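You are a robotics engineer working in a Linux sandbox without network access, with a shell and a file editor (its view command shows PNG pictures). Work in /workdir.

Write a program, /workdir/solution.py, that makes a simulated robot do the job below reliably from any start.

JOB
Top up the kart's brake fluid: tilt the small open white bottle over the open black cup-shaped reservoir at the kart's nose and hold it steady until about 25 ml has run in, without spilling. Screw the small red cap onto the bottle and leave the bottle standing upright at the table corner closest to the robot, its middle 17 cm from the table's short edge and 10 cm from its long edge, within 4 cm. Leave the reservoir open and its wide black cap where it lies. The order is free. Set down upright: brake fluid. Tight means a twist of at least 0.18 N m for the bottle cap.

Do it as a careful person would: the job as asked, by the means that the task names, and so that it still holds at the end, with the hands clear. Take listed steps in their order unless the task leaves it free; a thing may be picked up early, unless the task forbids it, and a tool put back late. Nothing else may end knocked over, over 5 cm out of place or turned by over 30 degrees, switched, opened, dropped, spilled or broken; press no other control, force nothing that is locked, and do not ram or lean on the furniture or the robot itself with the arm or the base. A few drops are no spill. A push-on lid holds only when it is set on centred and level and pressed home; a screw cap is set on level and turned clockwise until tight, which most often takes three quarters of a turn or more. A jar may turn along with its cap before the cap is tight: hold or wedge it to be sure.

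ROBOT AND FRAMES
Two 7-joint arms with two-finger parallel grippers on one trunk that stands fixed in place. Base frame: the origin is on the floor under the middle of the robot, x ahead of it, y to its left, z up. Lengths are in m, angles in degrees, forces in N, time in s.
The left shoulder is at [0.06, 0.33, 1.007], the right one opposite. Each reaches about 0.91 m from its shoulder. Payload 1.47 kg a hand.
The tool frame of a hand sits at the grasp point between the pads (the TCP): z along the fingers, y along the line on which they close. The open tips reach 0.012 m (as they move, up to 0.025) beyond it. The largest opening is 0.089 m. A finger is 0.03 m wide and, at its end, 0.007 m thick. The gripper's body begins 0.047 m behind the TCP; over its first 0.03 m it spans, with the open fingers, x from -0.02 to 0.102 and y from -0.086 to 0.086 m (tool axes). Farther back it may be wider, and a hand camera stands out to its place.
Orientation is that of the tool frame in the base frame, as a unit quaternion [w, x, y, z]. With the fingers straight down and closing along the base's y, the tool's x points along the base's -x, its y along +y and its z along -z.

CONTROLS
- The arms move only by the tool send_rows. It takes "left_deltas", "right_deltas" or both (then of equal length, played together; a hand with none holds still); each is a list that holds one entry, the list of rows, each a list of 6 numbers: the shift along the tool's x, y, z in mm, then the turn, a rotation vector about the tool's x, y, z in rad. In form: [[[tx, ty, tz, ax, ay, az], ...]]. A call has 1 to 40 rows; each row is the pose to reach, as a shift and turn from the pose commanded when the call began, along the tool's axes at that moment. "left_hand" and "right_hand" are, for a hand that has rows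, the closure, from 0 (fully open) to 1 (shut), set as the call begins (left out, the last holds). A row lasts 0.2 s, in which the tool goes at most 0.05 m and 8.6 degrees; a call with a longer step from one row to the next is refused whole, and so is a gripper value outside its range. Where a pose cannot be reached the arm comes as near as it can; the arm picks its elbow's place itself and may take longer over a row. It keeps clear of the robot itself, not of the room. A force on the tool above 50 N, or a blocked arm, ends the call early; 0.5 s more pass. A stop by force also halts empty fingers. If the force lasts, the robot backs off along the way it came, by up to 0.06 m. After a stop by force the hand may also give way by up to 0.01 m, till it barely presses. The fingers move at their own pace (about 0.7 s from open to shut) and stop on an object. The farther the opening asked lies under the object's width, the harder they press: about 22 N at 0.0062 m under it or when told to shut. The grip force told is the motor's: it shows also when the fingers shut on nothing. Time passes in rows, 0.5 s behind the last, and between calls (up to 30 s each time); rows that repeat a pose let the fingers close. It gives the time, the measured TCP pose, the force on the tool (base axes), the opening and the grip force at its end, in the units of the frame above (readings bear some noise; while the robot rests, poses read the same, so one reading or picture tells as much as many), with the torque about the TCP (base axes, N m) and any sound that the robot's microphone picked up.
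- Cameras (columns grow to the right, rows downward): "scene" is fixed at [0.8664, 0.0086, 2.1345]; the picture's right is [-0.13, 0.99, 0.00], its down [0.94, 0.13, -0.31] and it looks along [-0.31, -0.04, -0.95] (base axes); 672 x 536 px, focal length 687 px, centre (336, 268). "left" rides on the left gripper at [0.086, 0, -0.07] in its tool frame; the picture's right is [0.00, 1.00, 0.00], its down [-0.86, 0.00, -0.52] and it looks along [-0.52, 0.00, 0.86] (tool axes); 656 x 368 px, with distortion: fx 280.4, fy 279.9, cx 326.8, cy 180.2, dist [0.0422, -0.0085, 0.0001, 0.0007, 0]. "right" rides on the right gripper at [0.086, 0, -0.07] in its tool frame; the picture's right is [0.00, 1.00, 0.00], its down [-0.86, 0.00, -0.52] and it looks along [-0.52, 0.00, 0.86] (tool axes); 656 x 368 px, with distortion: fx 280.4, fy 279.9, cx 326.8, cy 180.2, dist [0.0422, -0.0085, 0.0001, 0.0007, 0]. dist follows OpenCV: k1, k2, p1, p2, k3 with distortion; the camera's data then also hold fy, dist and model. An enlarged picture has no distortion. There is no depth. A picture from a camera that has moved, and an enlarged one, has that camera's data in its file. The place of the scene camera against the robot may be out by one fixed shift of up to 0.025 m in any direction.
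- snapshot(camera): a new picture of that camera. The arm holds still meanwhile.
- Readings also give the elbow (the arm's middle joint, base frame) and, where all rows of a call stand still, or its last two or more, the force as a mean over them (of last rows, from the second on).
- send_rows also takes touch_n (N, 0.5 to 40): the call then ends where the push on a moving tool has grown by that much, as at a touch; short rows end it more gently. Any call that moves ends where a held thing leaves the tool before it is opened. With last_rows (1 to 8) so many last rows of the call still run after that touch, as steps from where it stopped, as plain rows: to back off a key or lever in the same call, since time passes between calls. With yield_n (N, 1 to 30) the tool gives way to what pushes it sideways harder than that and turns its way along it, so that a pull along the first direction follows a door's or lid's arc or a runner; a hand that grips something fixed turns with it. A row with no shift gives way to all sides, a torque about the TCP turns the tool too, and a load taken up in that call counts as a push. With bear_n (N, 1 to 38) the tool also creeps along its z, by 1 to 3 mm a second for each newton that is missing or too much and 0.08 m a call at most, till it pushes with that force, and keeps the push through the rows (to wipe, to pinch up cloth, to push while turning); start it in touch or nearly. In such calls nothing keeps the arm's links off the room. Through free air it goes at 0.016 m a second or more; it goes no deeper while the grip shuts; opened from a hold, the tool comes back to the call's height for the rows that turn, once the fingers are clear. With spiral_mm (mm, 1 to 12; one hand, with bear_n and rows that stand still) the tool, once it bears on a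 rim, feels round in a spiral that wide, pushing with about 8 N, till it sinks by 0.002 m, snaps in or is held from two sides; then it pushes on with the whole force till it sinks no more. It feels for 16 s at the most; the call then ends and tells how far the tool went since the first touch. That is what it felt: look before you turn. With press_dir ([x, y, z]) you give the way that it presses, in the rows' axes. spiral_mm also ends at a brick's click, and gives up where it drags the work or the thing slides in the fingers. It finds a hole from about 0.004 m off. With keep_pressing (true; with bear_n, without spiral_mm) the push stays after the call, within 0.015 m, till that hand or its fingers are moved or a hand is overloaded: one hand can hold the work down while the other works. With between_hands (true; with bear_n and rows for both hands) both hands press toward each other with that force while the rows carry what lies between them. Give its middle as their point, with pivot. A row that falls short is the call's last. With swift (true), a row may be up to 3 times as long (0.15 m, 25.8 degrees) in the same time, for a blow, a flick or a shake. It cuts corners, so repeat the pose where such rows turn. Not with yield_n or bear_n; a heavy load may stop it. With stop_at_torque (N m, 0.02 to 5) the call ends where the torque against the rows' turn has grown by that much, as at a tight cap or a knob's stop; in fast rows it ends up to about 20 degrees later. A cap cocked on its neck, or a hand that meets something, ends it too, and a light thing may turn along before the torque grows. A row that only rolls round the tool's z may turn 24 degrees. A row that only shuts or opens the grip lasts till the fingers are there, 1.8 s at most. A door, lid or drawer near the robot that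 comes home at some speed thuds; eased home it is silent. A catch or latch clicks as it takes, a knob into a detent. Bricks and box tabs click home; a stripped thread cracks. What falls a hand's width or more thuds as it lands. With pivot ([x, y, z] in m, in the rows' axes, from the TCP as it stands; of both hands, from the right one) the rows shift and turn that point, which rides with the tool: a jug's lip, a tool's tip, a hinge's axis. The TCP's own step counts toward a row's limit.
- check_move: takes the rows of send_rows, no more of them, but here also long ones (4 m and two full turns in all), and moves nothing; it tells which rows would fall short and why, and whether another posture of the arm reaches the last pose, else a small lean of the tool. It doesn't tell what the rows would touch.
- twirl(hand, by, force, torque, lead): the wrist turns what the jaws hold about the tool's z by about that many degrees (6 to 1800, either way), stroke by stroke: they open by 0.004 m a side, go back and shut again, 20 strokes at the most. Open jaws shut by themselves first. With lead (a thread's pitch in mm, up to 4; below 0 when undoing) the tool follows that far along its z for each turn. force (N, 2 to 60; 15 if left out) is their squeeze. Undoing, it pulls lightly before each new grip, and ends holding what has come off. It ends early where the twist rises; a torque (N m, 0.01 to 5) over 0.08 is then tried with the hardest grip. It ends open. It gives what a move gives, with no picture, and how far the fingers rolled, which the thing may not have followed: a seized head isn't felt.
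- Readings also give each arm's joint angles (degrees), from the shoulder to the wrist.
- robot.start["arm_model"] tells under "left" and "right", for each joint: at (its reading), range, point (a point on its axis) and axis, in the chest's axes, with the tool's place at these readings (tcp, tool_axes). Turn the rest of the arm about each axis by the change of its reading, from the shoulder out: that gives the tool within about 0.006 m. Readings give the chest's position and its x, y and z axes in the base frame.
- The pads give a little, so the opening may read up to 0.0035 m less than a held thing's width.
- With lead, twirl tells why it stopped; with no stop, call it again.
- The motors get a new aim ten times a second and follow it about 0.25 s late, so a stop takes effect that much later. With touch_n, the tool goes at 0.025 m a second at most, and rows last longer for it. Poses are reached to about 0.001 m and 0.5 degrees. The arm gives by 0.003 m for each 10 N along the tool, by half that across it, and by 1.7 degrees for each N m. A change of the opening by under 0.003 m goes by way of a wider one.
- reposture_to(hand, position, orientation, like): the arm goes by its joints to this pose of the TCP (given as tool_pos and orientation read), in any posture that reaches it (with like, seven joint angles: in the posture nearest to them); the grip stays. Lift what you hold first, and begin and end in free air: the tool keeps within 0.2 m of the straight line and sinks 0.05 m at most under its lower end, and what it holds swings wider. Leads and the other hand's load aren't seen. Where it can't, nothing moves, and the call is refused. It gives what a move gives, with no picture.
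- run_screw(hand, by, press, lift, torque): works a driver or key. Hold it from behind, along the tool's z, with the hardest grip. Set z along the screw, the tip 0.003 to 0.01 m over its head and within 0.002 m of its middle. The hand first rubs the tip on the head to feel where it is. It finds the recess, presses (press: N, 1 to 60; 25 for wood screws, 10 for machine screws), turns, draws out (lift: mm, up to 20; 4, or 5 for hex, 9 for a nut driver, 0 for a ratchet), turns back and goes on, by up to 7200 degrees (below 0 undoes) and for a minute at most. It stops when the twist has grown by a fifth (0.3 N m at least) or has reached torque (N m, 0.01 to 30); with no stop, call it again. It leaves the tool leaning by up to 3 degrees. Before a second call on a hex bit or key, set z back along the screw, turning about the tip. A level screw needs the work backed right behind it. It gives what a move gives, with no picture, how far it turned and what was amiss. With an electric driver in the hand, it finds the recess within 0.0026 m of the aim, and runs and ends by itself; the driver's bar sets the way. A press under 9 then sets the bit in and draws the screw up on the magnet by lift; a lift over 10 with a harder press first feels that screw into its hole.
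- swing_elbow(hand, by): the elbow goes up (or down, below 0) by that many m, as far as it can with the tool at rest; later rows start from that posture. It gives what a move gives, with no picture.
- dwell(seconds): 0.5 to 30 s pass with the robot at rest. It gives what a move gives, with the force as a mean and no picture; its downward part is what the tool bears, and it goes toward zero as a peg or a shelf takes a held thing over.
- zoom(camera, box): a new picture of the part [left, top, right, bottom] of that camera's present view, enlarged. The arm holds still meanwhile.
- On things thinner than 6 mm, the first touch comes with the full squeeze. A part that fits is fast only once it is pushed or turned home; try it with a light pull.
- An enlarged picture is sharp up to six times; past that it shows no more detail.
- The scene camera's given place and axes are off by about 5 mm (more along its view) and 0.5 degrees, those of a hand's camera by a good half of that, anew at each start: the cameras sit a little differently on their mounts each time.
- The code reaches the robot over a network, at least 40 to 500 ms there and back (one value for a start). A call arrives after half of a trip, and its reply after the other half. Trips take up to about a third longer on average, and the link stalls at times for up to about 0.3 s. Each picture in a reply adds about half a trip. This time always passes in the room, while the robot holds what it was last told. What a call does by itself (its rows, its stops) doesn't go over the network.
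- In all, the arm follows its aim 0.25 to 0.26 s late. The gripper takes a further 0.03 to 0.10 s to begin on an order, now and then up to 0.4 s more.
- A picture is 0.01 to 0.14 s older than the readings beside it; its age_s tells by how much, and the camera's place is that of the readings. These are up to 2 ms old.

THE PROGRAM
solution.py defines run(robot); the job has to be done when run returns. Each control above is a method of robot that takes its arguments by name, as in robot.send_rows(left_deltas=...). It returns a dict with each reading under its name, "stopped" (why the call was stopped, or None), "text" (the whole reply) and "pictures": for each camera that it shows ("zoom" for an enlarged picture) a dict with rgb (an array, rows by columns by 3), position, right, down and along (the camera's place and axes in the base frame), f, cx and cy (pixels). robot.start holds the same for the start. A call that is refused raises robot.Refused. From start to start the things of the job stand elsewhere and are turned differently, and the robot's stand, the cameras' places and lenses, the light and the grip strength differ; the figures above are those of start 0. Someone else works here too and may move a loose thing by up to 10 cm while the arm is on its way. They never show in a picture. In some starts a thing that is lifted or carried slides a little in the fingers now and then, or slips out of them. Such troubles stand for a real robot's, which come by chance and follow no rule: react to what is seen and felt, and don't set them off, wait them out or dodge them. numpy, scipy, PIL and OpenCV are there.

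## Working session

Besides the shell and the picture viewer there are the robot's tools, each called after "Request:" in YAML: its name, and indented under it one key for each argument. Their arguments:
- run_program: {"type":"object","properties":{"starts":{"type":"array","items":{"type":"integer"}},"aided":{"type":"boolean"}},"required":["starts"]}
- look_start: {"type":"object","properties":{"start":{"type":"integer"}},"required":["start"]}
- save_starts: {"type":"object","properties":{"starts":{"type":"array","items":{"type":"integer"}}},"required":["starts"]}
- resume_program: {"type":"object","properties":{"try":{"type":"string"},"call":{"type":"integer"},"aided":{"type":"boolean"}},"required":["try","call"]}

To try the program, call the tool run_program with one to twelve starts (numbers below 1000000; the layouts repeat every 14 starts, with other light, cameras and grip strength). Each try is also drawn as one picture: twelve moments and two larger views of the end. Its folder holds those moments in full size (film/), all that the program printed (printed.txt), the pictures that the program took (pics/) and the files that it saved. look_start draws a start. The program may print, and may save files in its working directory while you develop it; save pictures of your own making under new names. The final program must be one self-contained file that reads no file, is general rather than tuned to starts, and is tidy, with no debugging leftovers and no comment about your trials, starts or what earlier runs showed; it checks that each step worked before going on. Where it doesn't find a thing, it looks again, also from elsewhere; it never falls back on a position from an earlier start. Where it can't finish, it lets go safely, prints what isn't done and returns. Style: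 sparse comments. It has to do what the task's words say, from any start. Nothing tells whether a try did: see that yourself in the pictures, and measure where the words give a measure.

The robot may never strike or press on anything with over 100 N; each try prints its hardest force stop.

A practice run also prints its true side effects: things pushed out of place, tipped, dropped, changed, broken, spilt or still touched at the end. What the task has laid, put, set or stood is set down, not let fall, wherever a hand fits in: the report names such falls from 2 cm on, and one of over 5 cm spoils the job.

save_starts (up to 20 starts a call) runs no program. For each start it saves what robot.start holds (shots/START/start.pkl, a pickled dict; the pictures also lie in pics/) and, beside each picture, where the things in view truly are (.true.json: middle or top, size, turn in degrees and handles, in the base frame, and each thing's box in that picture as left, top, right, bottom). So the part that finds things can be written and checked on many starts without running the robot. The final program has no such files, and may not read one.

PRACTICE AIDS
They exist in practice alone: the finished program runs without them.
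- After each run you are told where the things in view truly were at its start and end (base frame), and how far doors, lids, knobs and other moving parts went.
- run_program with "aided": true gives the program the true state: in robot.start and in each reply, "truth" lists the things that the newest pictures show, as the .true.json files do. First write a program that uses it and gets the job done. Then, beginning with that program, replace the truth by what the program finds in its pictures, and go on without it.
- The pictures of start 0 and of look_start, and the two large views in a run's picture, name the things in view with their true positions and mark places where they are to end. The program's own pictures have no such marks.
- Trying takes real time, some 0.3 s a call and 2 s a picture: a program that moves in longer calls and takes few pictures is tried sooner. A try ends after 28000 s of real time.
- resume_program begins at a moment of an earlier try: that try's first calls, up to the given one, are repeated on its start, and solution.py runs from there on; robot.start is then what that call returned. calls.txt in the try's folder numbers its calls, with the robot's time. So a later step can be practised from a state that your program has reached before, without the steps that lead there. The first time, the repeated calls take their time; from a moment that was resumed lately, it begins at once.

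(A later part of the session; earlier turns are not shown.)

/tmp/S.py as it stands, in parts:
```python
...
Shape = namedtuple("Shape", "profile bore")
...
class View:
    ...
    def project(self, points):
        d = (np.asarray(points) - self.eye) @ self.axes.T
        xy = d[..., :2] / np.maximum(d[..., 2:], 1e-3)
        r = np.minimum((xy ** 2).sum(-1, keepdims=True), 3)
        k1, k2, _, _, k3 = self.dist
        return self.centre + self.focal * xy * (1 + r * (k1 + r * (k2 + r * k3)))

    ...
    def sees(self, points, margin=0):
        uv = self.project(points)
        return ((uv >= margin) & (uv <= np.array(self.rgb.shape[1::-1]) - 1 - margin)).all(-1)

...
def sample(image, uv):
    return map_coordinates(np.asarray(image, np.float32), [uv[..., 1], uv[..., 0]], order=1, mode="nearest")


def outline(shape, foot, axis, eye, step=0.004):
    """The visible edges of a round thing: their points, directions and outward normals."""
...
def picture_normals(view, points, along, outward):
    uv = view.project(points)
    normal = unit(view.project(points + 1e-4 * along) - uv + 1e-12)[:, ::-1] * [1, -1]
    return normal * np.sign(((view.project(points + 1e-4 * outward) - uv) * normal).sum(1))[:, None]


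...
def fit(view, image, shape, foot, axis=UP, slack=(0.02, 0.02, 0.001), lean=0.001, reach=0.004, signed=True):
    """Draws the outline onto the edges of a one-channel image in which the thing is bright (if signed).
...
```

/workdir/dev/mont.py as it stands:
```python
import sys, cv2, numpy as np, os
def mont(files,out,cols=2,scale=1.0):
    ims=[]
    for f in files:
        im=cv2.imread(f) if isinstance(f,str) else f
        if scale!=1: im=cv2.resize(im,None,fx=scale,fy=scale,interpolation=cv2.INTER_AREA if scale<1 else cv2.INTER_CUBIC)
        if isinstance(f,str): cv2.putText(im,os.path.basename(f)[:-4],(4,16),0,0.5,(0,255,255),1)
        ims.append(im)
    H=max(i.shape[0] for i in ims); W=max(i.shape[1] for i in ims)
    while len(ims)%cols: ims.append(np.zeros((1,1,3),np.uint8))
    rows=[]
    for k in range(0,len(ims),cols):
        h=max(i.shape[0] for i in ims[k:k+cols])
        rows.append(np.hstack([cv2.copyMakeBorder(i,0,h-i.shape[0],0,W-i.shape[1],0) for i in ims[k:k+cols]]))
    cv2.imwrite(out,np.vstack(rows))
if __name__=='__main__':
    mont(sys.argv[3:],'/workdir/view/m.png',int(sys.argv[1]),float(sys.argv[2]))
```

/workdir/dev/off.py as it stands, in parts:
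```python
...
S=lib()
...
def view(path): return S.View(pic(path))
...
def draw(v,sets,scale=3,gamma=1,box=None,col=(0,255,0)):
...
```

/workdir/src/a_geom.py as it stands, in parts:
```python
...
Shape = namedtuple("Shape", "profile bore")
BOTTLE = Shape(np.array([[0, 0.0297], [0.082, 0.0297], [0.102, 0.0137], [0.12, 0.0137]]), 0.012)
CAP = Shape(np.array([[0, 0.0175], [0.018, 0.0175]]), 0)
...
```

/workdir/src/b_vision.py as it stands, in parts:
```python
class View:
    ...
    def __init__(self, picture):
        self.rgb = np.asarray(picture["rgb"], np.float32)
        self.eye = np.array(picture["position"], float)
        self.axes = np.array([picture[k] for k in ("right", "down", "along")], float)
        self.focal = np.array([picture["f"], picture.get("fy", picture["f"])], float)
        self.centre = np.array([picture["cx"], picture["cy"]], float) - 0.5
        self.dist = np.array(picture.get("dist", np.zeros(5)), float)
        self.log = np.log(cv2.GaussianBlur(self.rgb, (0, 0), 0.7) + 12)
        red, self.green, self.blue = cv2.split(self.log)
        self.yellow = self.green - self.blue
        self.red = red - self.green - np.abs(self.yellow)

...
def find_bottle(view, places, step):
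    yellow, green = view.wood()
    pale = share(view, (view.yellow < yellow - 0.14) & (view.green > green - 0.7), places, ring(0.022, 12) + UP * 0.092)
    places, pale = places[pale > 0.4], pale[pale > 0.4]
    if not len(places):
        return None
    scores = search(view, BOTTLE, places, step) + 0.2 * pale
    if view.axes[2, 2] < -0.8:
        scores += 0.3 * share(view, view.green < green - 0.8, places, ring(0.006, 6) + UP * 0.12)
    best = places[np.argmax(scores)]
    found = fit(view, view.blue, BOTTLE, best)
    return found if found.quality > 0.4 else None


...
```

View /workdir/view/m.png

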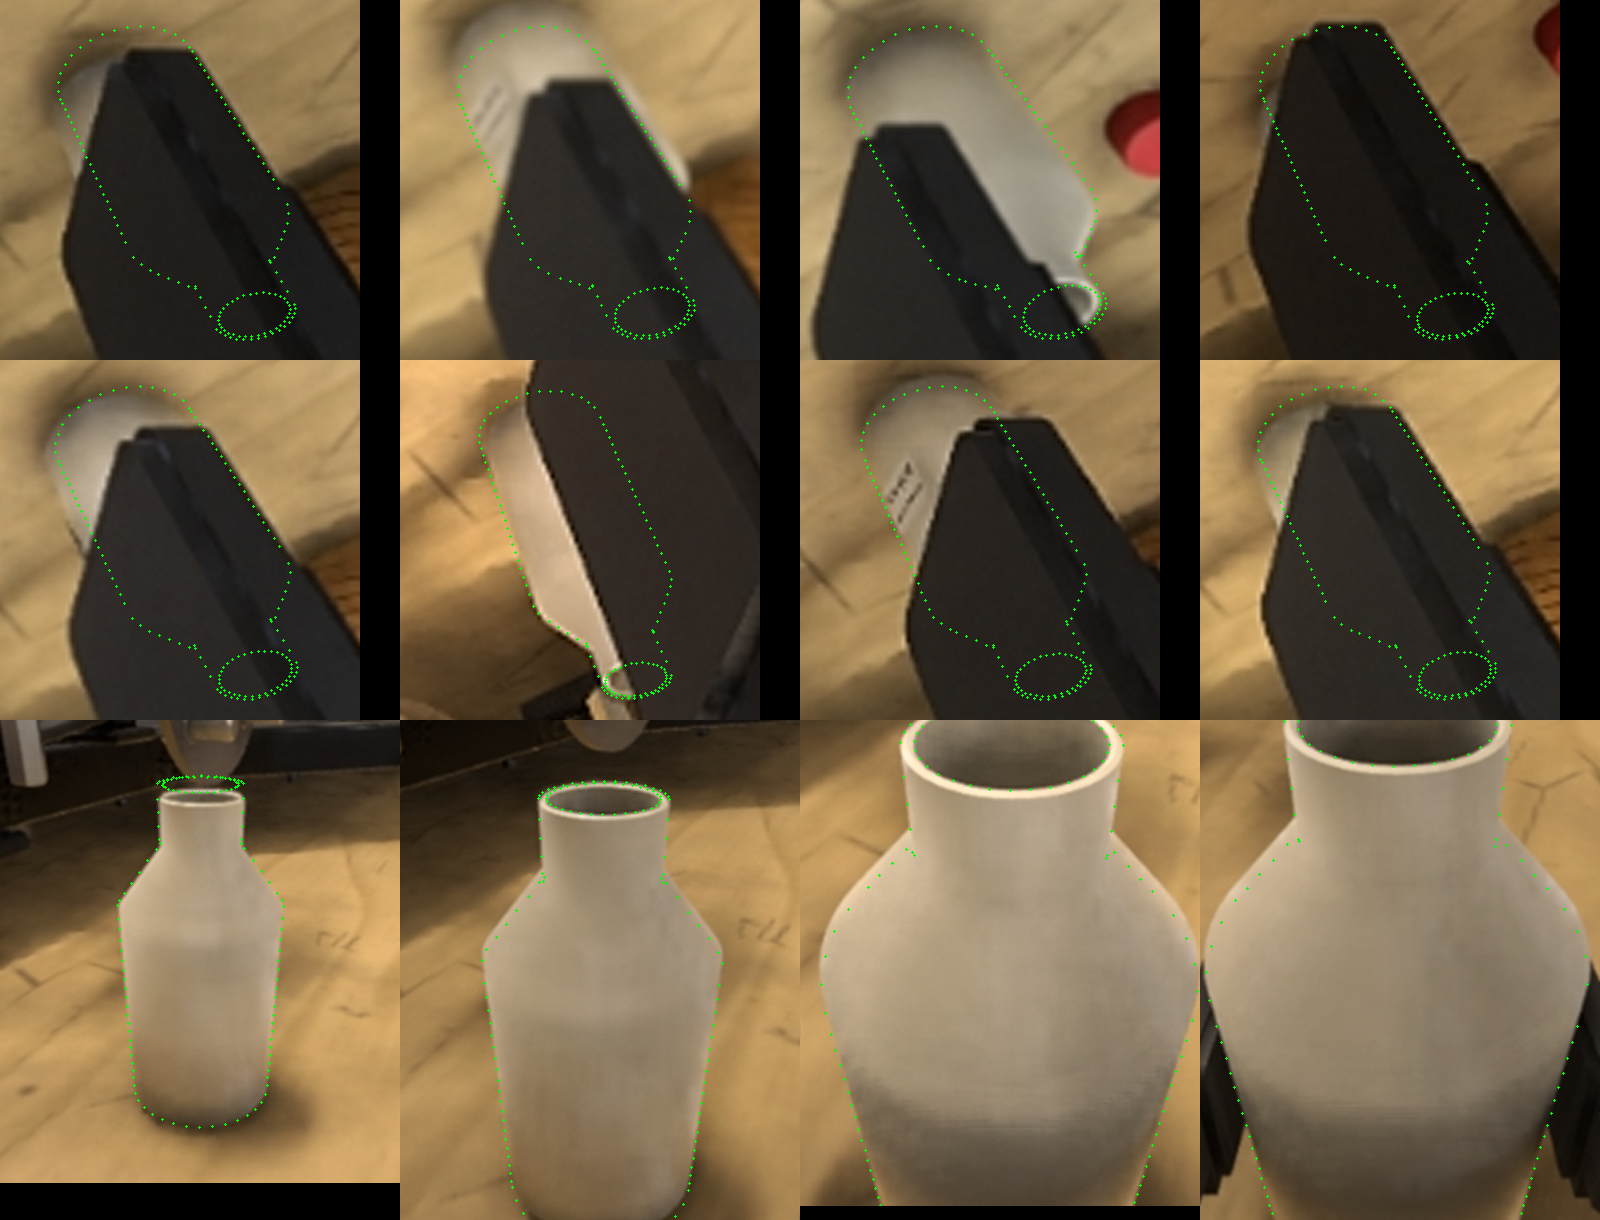

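```bash
cd /workdir/dev; cat > t5.py <<'E'
from off import *
from scipy.optimize import minimize
V=[(view('/workdir/runs/'+f+'.png'),np.array(B)) for f,B in (('004_start0/pics/008_left',[0.558,-0.0917,0.9175]),('004_start0/pics/012_left',[0.558,-0.0917,0.9175]),('005_start0/pics/014_left',[0.558,-0.0917,0.9175]),('008_start0/pics/055_left',[0.4737,-0.1177,0.9175]),('008_start0/pics/058_right',[0.469,-0.122,0.92]))]
def shape(x): return S.Shape(np.array([[0,0.0298],[x[0],0.0298],[x[1],x[2]],[0.12,x[2]]]),x[3])
def score(v,im,sh,F):
    p,a,o=S.outline(sh,F.foot,F.axis,v.eye,0.001); m=v.sees(p,3); n=S.picture_normals(v,p,a,o)[m]; uv=v.project(p[m])
    return np.tanh((S.sample(im,uv-0.7*n)-S.sample(im,uv+0.7*n))/0.5).mean()
x=np.array([0.083,0.105,0.0137,0.012])
for it in range(6):
    IM=[v.blue-2*v.yellow for v,B in V]
    Fs=[S.fit(v,im,shape(x),B,slack=(0.02,0.02,0.01),lean=0.01) for (v,B),im in zip(V,IM)]
    for k,d in enumerate((0.003,0.003,0.0006,0.0006)):
        c=[]
        for e in np.linspace(-d,d,31):
            y=x.copy(); y[k]+=e; c.append((sum(score(v,im,shape(y),F) for (v,B),im,F in zip(V,IM,Fs)),y[k]))
        x[k]=max(c)[1]
    print(x*1000,[round(F.quality,2) for F in Fs])
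for F in Fs: print(F)
ims=[]
for (v,B),F in zip(V,Fs):
    c=v.project(B+S.UP*0.09)
    ims.append(draw(v,[S.outline(shape(x),F.foot,F.axis,v.eye)[0]],2,1,[c[0]-100,c[1]-140,c[0]+100,c[1]+150]))
mont(ims,'/workdir/view/m.png',4,1)
E
python3 t5.py; cat ../runs/010_start0/printed.txt | grep -E "^(hover|touch|spiral|s1|back|grip|s2|fine)" | cut -c1-250
```

```text
[ 85.   105.4   13.78  11.92] [0.69, 0.71, 0.84, 0.8, 0.89]
[ 85.   105.4   13.86  11.92] [0.69, 0.77, 0.95, 0.89, 0.91]
[ 85.   105.4   13.94  11.96] [0.69, 0.78, 0.95, 0.89, 0.91]
[ 85.   105.4   13.94  12.  ] [0.69, 0.78, 0.94, 0.89, 0.91]
[ 85.   105.4   13.98  12.  ] [0.69, 0.78, 0.94, 0.89, 0.91]
[ 85.2  105.4   13.98  12.  ] [0.69, 0.77, 0.94, 0.89, 0.91]
Fit(foot=array([ 0.5558, -0.0912,  0.9176]), axis=array([-0.0017, -0.0021,  1.    ]), quality=0.6937703561077503)
Fit(foot=array([ 0.5574, -0.0914,  0.9174]), axis=array([ 0.0016, -0.0037,  1.    ]), quality=0.7673814757633969)
Fit(foot=array([ 0.5586, -0.0917,  0.9171]), axis=array([-0.0015, -0.0024,  1.    ]), quality=0.9417558472293119)
Fit(foot=array([ 0.4738, -0.1178,  0.9172]), axis=array([-0.0012, -0.003 ,  1.    ]), quality=0.8901284835839685)
Fit(foot=array([ 0.4714, -0.1185,  0.9264]), axis=array([0.0027, 0.0063, 1.    ]), quality=0.9081098871440224)
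hover t 86.3 z [0.4714, -0.1171, 1.0735] J7 56.9 F [-0.4, -0.8, 0.3] T [-0.02, -0.04, 0.01] TL [-0.03, -0.03, 0.03] op 0.0346 0.0592 cap [0.471, -0.117, 1.054] 122.0 0 b 30.0
touch t 89.3 z [0.4712, -0.1169, 1.0565] J7 57.0 F [-0.2, 0.0, 1.0] T [-0.01, 0.0, -0.01] TL [0.04, 0.04, -0.01] op 0.0346 0.0592 cap [0.471, -0.117, 1.037] 122.0 0 b 30.0
spiral t 106.7 z [0.4697, -0.1167, 1.0565] J7 58.3 F [2.1, -3.5, 7.9] T [-0.13, 0.0, 0.02] TL [-0.12, -0.1, -0.01] op 0.0346 0.0592 cap [0.47, -0.117, 1.037] 121.0 0 b 30.0
s1 t 109.5 z [0.4694, -0.1158, 1.0553] J7 162.1 F [3.3, -3.7, 6.8] T [-0.12, 0.02, 0.06] TL [-0.07, -0.08, 0.01] op 0.0346 0.0592 cap [0.47, -0.116, 1.036] 17.0 0 b 30.0
back t 115.3 z [0.4676, -0.1147, 1.0504] J7 -77.7 F [0.1, -0.3, 1.0] T [-0.02, -0.01, 0.0] TL [0.02, 0.05, 0.03] op 0.0485 0.0592 cap [0.471, -0.117, 1.036] 17.0 0 b 30.0
grip t 117.7 z [0.4665, -0.1132, 1.0495] J7 -77.2 F [4.1, -0.5, 0.7] T [-0.02, -0.17, 0.04] TL [-0.02, -0.14, -0.03] op 0.035 0.0592 cap [0.468, -0.118, 1.036] 17.0 0 b 29.0
s2 t 119.1 z [0.4681, -0.1137, 1.0492] J7 -37.4 F [6.9, -1.1, 0.5] T [-0.05, -0.22, 0.02] TL [-0.02, -0.2, -0.03] op 0.035 0.0592 cap [0.466, -0.119, 1.035] -23.0 1 b 29.0
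s2 t 120.6 z [0.4694, -0.1157, 1.0493] J7 2.8 F [7.9, -2.1, 0.9] T [-0.19, -0.39, 0.05] TL [0.03, -0.26, -0.02] op 0.035 0.0592 cap [0.465, -0.118, 1.035] -63.0 1 b 29.0
s2 t 122.1 z [0.4691, -0.1167, 1.0493] J7 42.8 F [7.5, -5.1, -0.3] T [-0.2, -0.26, 0.04] TL [-0.1, -0.11, -0.03] op 0.035 0.0587 cap [0.464, -0.116, 1.035] -103.0 2 b 29.0
s2 t 123.7 z [0.4677, -0.1162, 1.0495] J7 77.2 F [-2.2, 1.2, 0.2] T [0.12, 0.06, -0.14] TL [0.02, 0.16, 0.17] op 0.035 0.0583 cap [0.465, -0.112, 1.035] -137.0 4 b 25.0
fine t 124.9 z [0.4677, -0.1169, 1.0492] J7 80.3 F [-1.5, -0.7, 0.7] T [0.1, 0.07, 0.25] TL [-0.14, 0.1, -0.15] op 0.035 0.0577 cap [0.465, -0.113, 1.035] -140.0 4 b 23.0
fine t 126.1 z [0.4685, -0.1167, 1.049] J7 84.4 F [-2.4, -2.1, 0.7] T [0.03, 0.01, 0.22] TL [-0.11, 0.27, -0.25] op 0.035 0.0577 cap [0.466, -0.112, 1.035] -144.0 3 b 22.0
fine t 127.4 z [0.4689, -0.1168, 1.049] J7 88.4 F [-1.7, -2.2, 0.1] T [0.11, -0.06, 0.33] TL [-0.18, 0.16, -0.32] op 0.035 0.0575 cap [0.467, -0.112, 1.035] -148.0 3 b 22.0
fine t 128.6 z [0.4684, -0.1171, 1.0489] J7 92.0 F [-3.0, 0.0, 0.5] T [0.06, -0.09, 0.34] TL [-0.07, 0.22, -0.33] op 0.035 0.0575 cap [0.466, -0.113, 1.035] -152.0 3 b 21.0
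fine t 129.8 z [0.468, -0.117, 1.0489] J7 96.2 F [-2.7, -1.3, 0.1] T [0.09, -0.06, 0.3] TL [-0.16, 0.24, -0.36] op 0.035 0.0575 cap [0.466, -0.112, 1.035] -156.0 3 b 21.0
fine t 131.0 z [0.4683, -0.1179, 1.0491] J7 100.3 F [-2.7, -2.3, 0.5] T [0.0, 0.0, 0.31] TL [-0.23, 0.24, -0.36] op 0.035 0.0575 cap [0.467, -0.112, 1.035] -157.0 3 b 22.0
fine t 132.2 z [0.4681, -0.1182, 1.0491] J7 104.3 F [-2.9, -1.5, -1.4] T [0.05, -0.07, 0.32] TL [-0.18, 0.31, -0.32] op 0.0344 0.0575 cap [0.467, -0.112, 1.035] -157.0 3 b 21.0
fine t 133.4 z [0.4671, -0.1182, 1.049] J7 107.8 F [-2.1, -2.2, 0.1] T [0.0, -0.03, 0.61] TL [-0.22, 0.27, -0.57] op 0.0344 0.0579 cap [0.466, -0.112, 1.035] -158.0 3 b 21.0
```

View /workdir/view/m.png

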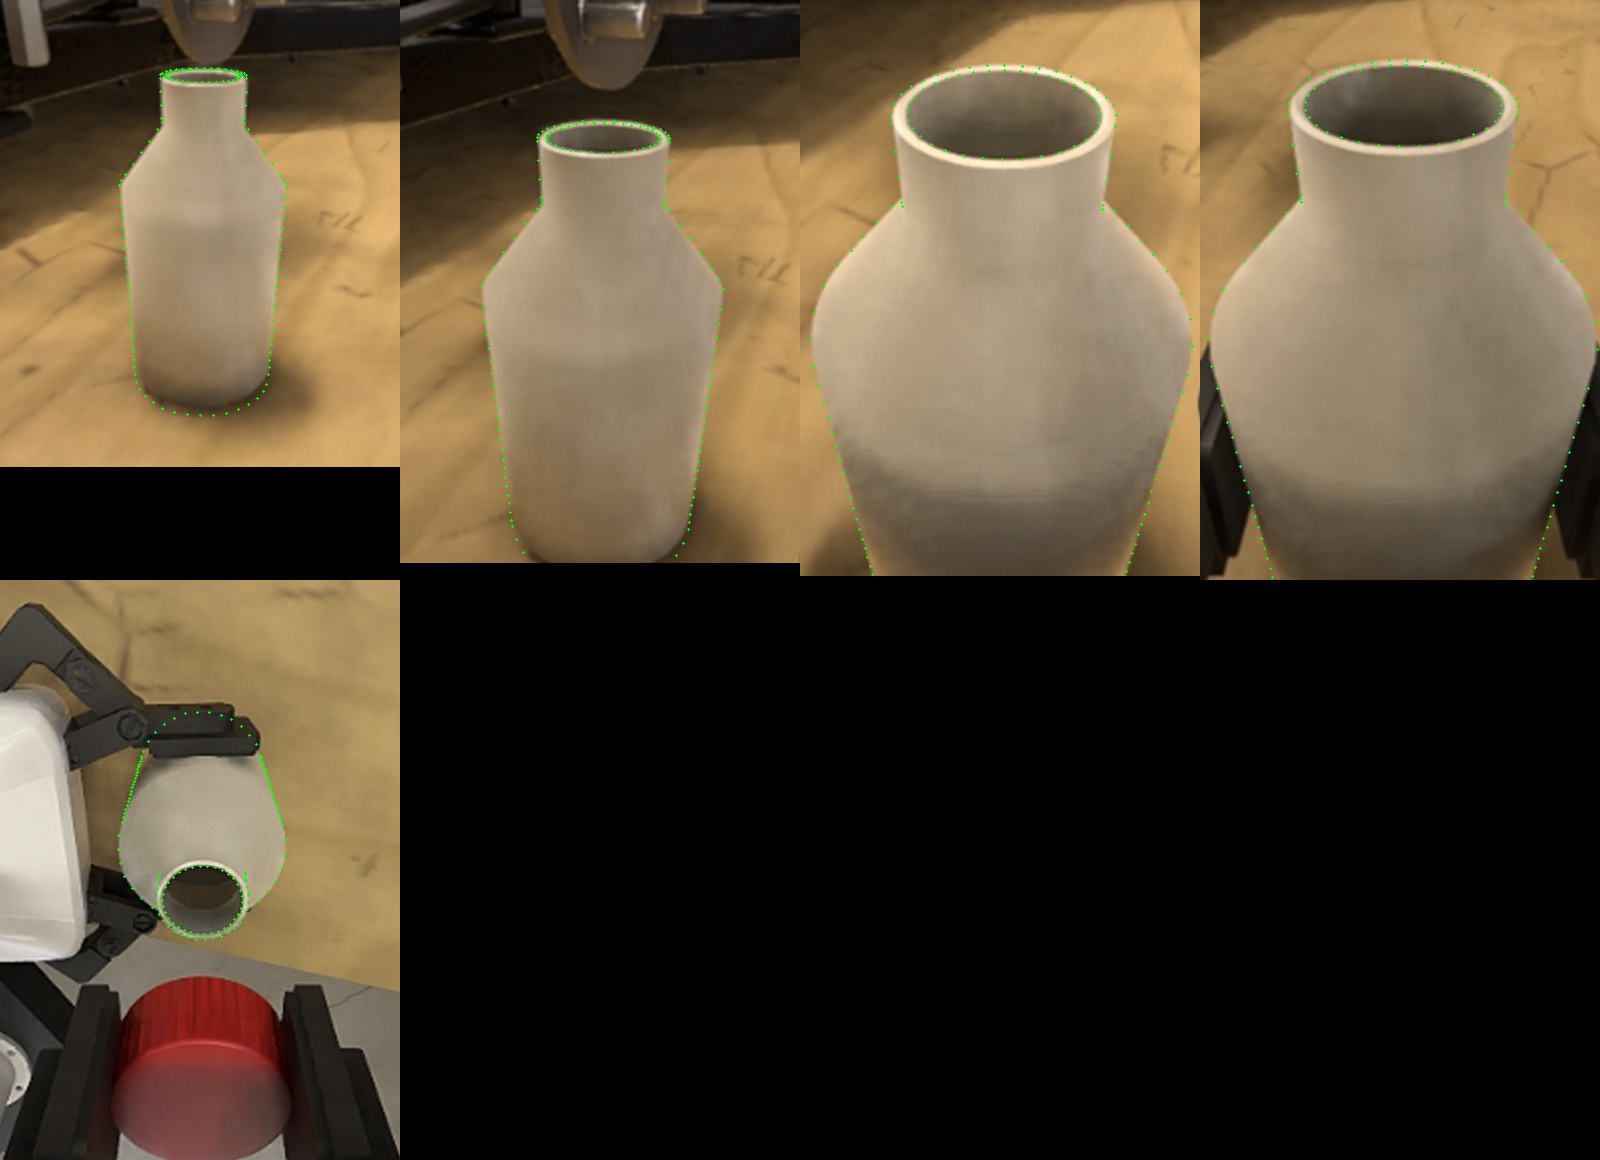

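```bash
cd /workdir; python3 - <<'E'
s=open('src/a_geom.py').read()
s=s.replace("[[0, 0.0297], [0.082, 0.0297], [0.102, 0.0137], [0.12, 0.0137]]","[[0, 0.027], [0.003, 0.0298], [0.085, 0.0298], [0.1053, 0.014], [0.12, 0.014]]")
open('src/a_geom.py','w').write(s)
s=open('src/b_vision.py').read()
s=s.replace("        self.red = red -","        self.white = self.blue - 2 * self.yellow\n        self.red = red -").replace("fit(view, view.blue, BOTTLE","fit(view, view.white, BOTTLE")
open('src/b_vision.py','w').write(s)
E
cd dev; cat > t6.py <<'E'
from off import *
ims=[]
for f,K in (('009_start0/pics/064_left',[0.473,-0.118,1.043]),('010_start0/pics/065_left',[0.473,-0.118,1.043]),('010_start0/pics/069_left',[0.473,-0.118,1.026]),('009_start0/pics/073_left',[0.473,-0.118,1.023]),('008_start0/pics/061_left',[0.473,-0.118,1.043]),('008_start0/pics/044_right',[0.53,0.092,0.92]),('008_start0/pics/040_right',[0.53,0.092,0.92]),('008_start0/pics/060_right',[0.471,-0.117,1.047])):
    v=view('/workdir/runs/'+f+'.png'); K=np.array(K)
    F=S.fit(v,v.red,S.CAP,K,slack=(0.01,0.01,0.01),lean=0.05,reach=0.008)
    print(f,F)
    if 'left' in f: print('      ',S.fit(v,v.white,S.BOTTLE,np.array([0.4738,-0.1178,0.9172]),slack=(0.01,0.01,0.01),lean=0.02))
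    c=v.project(F.foot+S.UP*0.009)
    ims.append(draw(v,[S.outline(S.CAP,F.foot,F.axis,v.eye,0.002)[0]],2,1,[c[0]-100,c[1]-70,c[0]+100,c[1]+110]))
mont(ims,'/workdir/view/m.png',4,1)
E
python3 t6.py; grep -h "right to" ../runs/009_start0/printed.txt ../runs/010_start0/printed.txt| head -12 | cut -c1-200
```

```text
009_start0/pics/064_left Fit(foot=array([ 0.4612, -0.1098,  1.0499]), axis=array([ 0.0047, -0.0249,  0.9997]), quality=0.7548759153895925)
       Fit(foot=array([ 0.4737, -0.118 ,  0.917 ]), axis=array([-0.0021, -0.0031,  1.    ]), quality=0.618662276640415)
010_start0/pics/065_left Fit(foot=array([ 0.461 , -0.1098,  1.05  ]), axis=array([ 0.0048, -0.0198,  0.9998]), quality=0.6830495550000872)
       Fit(foot=array([ 0.4735, -0.1179,  0.9172]), axis=array([-0.0021, -0.0034,  1.    ]), quality=0.6218131728330626)
010_start0/pics/069_left Fit(foot=array([ 0.4738, -0.1191,  1.034 ]), axis=array([-0.0006,  0.0031,  1.    ]), quality=0.31983255630789126)
       Fit(foot=array([ 0.4735, -0.118 ,  0.9172]), axis=array([-0.0012, -0.0022,  1.    ]), quality=0.5796696688102272)
009_start0/pics/073_left Fit(foot=array([ 0.4758, -0.1199,  1.0208]), axis=array([0.0015, 0.0093, 1.    ]), quality=0.6650615599873729)
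       Fit(foot=array([ 0.4743, -0.1183,  0.917 ]), axis=array([-0.0058,  0.0016,  1.    ]), quality=0.482298679220371)
008_start0/pics/061_left Fit(foot=array([ 0.4611, -0.1097,  1.0501]), axis=array([-0.0039, -0.0144,  0.9999]), quality=0.6511915540569603)
       Fit(foot=array([ 0.4738, -0.1176,  0.9171]), axis=array([-0.001 , -0.0034,  1.    ]), quality=0.6056459169134568)
008_start0/pics/044_right Fit(foot=array([0.5342, 0.0901, 0.9226]), axis=array([ 0.0109, -0.0053,  0.9999]), quality=0.9285085721699924)
008_start0/pics/040_right Fit(foot=array([0.5349, 0.0908, 0.9209]), axis=array([0.0008, 0.0074, 1.    ]), quality=1.0)
008_start0/pics/060_right Fit(foot=array([ 0.4708, -0.12  ,  1.0543]), axis=array([-0.0016,  0.0146,  0.9999]), quality=0.8847946421187776)
1 t 85.3 right to [ 0.4715 -0.117   1.074 ] err [-1.6 -1.4  0. ] [-0.36 -0.02 -0.27] q [13.9, -3.4, 13.1, 103.0, 0.5, 80.5, 57.0] el [0.0894, -0.3111, 1.3052] F [0.0, 0.7, 0.0] op 0.0342 21.6
3 t 87.8 right to [ 0.4715 -0.117   1.045 ] err [-1.7 -0.6 23.6] [-0.36 -0.02 -0.13] q [14.0, -3.4, 13.1, 103.9, 0.5, 79.6, 57.1] el [0.0894, -0.3111, 1.3052] F [0.4, 0.8, 0.5] op 0.0342 22.0
5 t 89.9 right to [ 0.4698 -0.1176  1.0686] err [ 0.5  0.3 -0.2] [ 0.16 -0.28 -0.03] q [14.0, -3.6, 13.1, 104.2, 0.5, 79.1, 57.1] el [0.0905, -0.3116, 1.3032] F [-1.8, -0.6, 4.9] op 0.0342 21.6
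1 t 85.3 right to [ 0.4715 -0.117   1.074 ] err [-1.2 -1.3  0.4] [ 0.08 -0.14 -0.13] q [13.8, -3.6, 13.0, 103.3, 0.8, 80.1, 56.8] el [0.0912, -0.3109, 1.302] F [-0.5, 0.9, -1.0] op 0.0346 21.8
2 t 86.3 right to [ 0.4727 -0.1157  1.073 ] err [-1.3 -1.4  0.5] [ 0.08 -0.14 -0.13] q [13.9, -3.4, 13.1, 103.2, 0.7, 80.0, 56.9] el [0.0902, -0.3114, 1.3038] F [-0.4, -0.8, 0.3] op 0.0346 22.0
4 t 89.3 right to [ 0.4727 -0.1157  1.045 ] err [-1.5 -1.2 11.5] [ 0.08 -0.14 -0.13] q [13.9, -3.4, 13.1, 106.0, 0.7, 77.2, 57.0] el [0.0903, -0.3124, 1.3014] F [-0.2, 0.0, 1.0] op 0.0346 21.6
  TEXT send_rows ['the right tool went since the first touch: [-0.0015, 0.0001, 0.0001]']
the right tool went since the first touch: [-0.0015, 0.0001, 0.0001]
8 t 111.5 right to [ 0.4697 -0.1167  1.0565] err [ 0.9  0.5 -1.2] [-0.    0.07  1.14] q [10.8, -3.6, 16.3, 106.3, 0.7, 77.0, 162.0] el [0.0871, -0.3122, 1.3047] F [0.5, 0.6, -0.1] op 0.0485 0.1
11 t 116.3 right to [ 0.4676 -0.1147  1.055 ] err [-2.7  1.9 -6.6] [0.07 0.39 1.17] q [17.3, -4.0, 10.5, 107.9, 0.6, 76.0, -77.2] el [0.0864, -0.3107, 1.3013] F [-0.3, 0.2, -1.0] op 0.0485 0.0
12 t 117.7 right to [ 0.4676 -0.1147  1.055 ] err [-1.1  1.5 -5.5] [0.18 0.16 1.01] q [17.3, -3.9, 10.5, 107.7, 0.6, 76.0, -77.2] el [0.0864, -0.3107, 1.3013] F [4.1, -0.5, 0.7] op 0.035 22.3
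```

View /workdir/view/m.png

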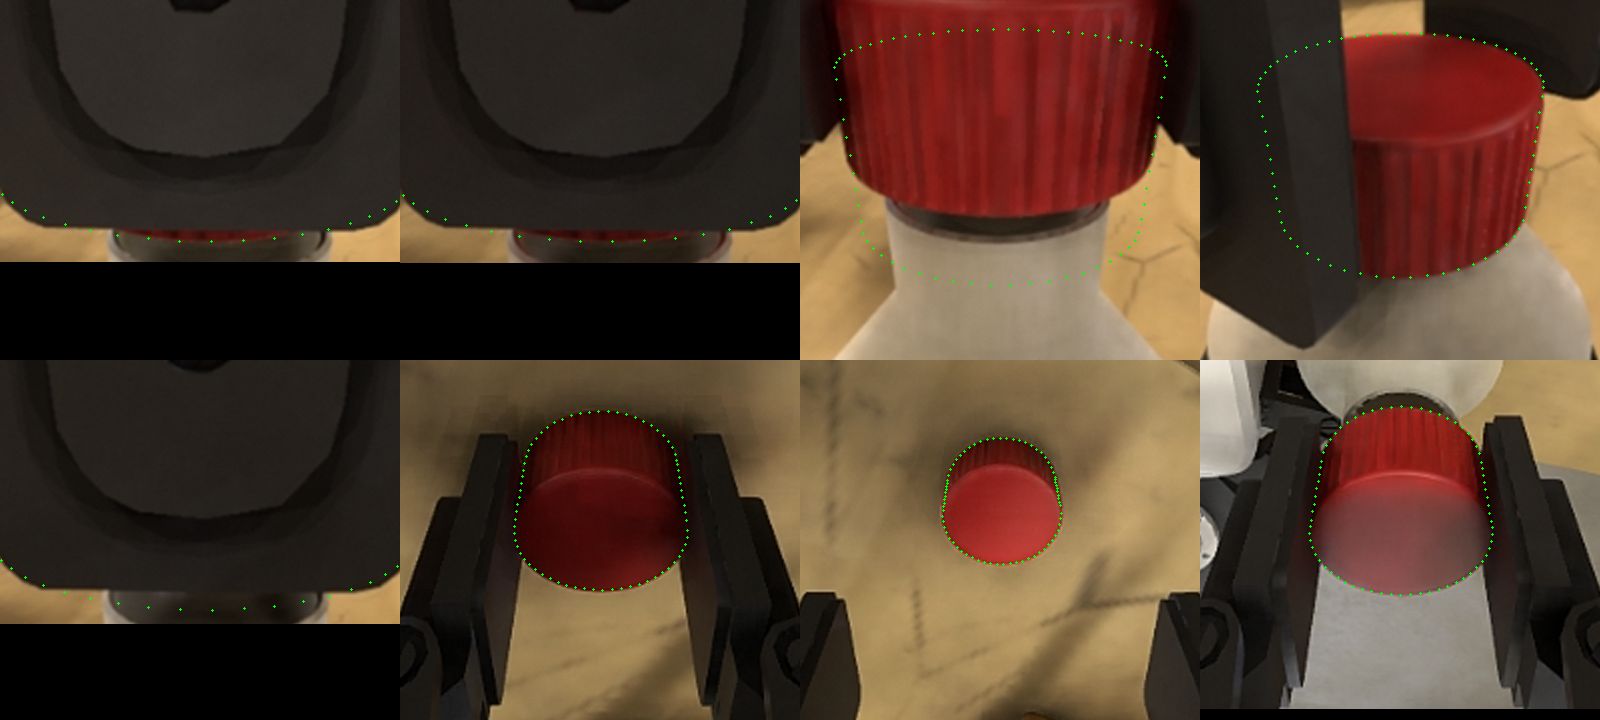

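```bash
cd /workdir/dev; cat > t6.py <<'E'
from off import *
ims=[]
for f,K in (('009_start0/pics/066_left',[0.473,-0.118,1.043]),('009_start0/pics/069_left',[0.473,-0.118,1.038]),('010_start0/pics/069_left',[0.473,-0.118,1.043]),('010_start0/pics/073_left',[0.473,-0.118,1.026])):
    v=view('/workdir/runs/'+f+'.png'); K=np.array(K)
    F=S.fit(v,v.red,S.CAP,K,slack=(0.01,0.01,0.01),lean=0.005,reach=0.005)
    print(f,F)
    print('      ',S.fit(v,v.white,S.BOTTLE,np.array([0.4738,-0.1178,0.9172]),slack=(0.01,0.01,0.01),lean=0.02))
    c=v.project(F.foot+S.UP*0.009)
    ims.append(draw(v,[S.outline(S.CAP,F.foot,F.axis,v.eye,0.002)[0]],3,0.7,[c[0]-110,c[1]-70,c[0]+110,c[1]+110]))
mont(ims,'/workdir/view/m.png',2,1)
E
python3 t6.py
```

```text
009_start0/pics/066_left Fit(foot=array([ 0.473 , -0.1206,  1.0423]), axis=array([-0.0002,  0.0002,  1.    ]), quality=0.9636363636363636)
       Fit(foot=array([ 0.4736, -0.118 ,  0.917 ]), axis=array([-0.001, -0.003,  1.   ]), quality=0.6051809067272121)
009_start0/pics/069_left Fit(foot=array([ 0.4734, -0.1199,  1.0365]), axis=array([-0.0005, -0.0002,  1.    ]), quality=0.9484536082474226)
       Fit(foot=array([ 0.4736, -0.1181,  0.9171]), axis=array([-0.0001, -0.0027,  1.    ]), quality=0.5146023690229496)
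010_start0/pics/069_left Fit(foot=array([ 0.4744, -0.1193,  1.0414]), axis=array([-0.0005, -0.0002,  1.    ]), quality=0.961038961038961)
       Fit(foot=array([ 0.4735, -0.118 ,  0.9172]), axis=array([-0.0012, -0.0022,  1.    ]), quality=0.5796696688102272)
010_start0/pics/073_left Fit(foot=array([ 0.4736, -0.1189,  1.0238]), axis=array([ 0.0002, -0.0005,  1.    ]), quality=0.9381443298969072)
       Fit(foot=array([ 0.4713, -0.1171,  0.9193]), axis=array([ 0.008 , -0.0094,  0.9999]), quality=0.3815657941731297)
```

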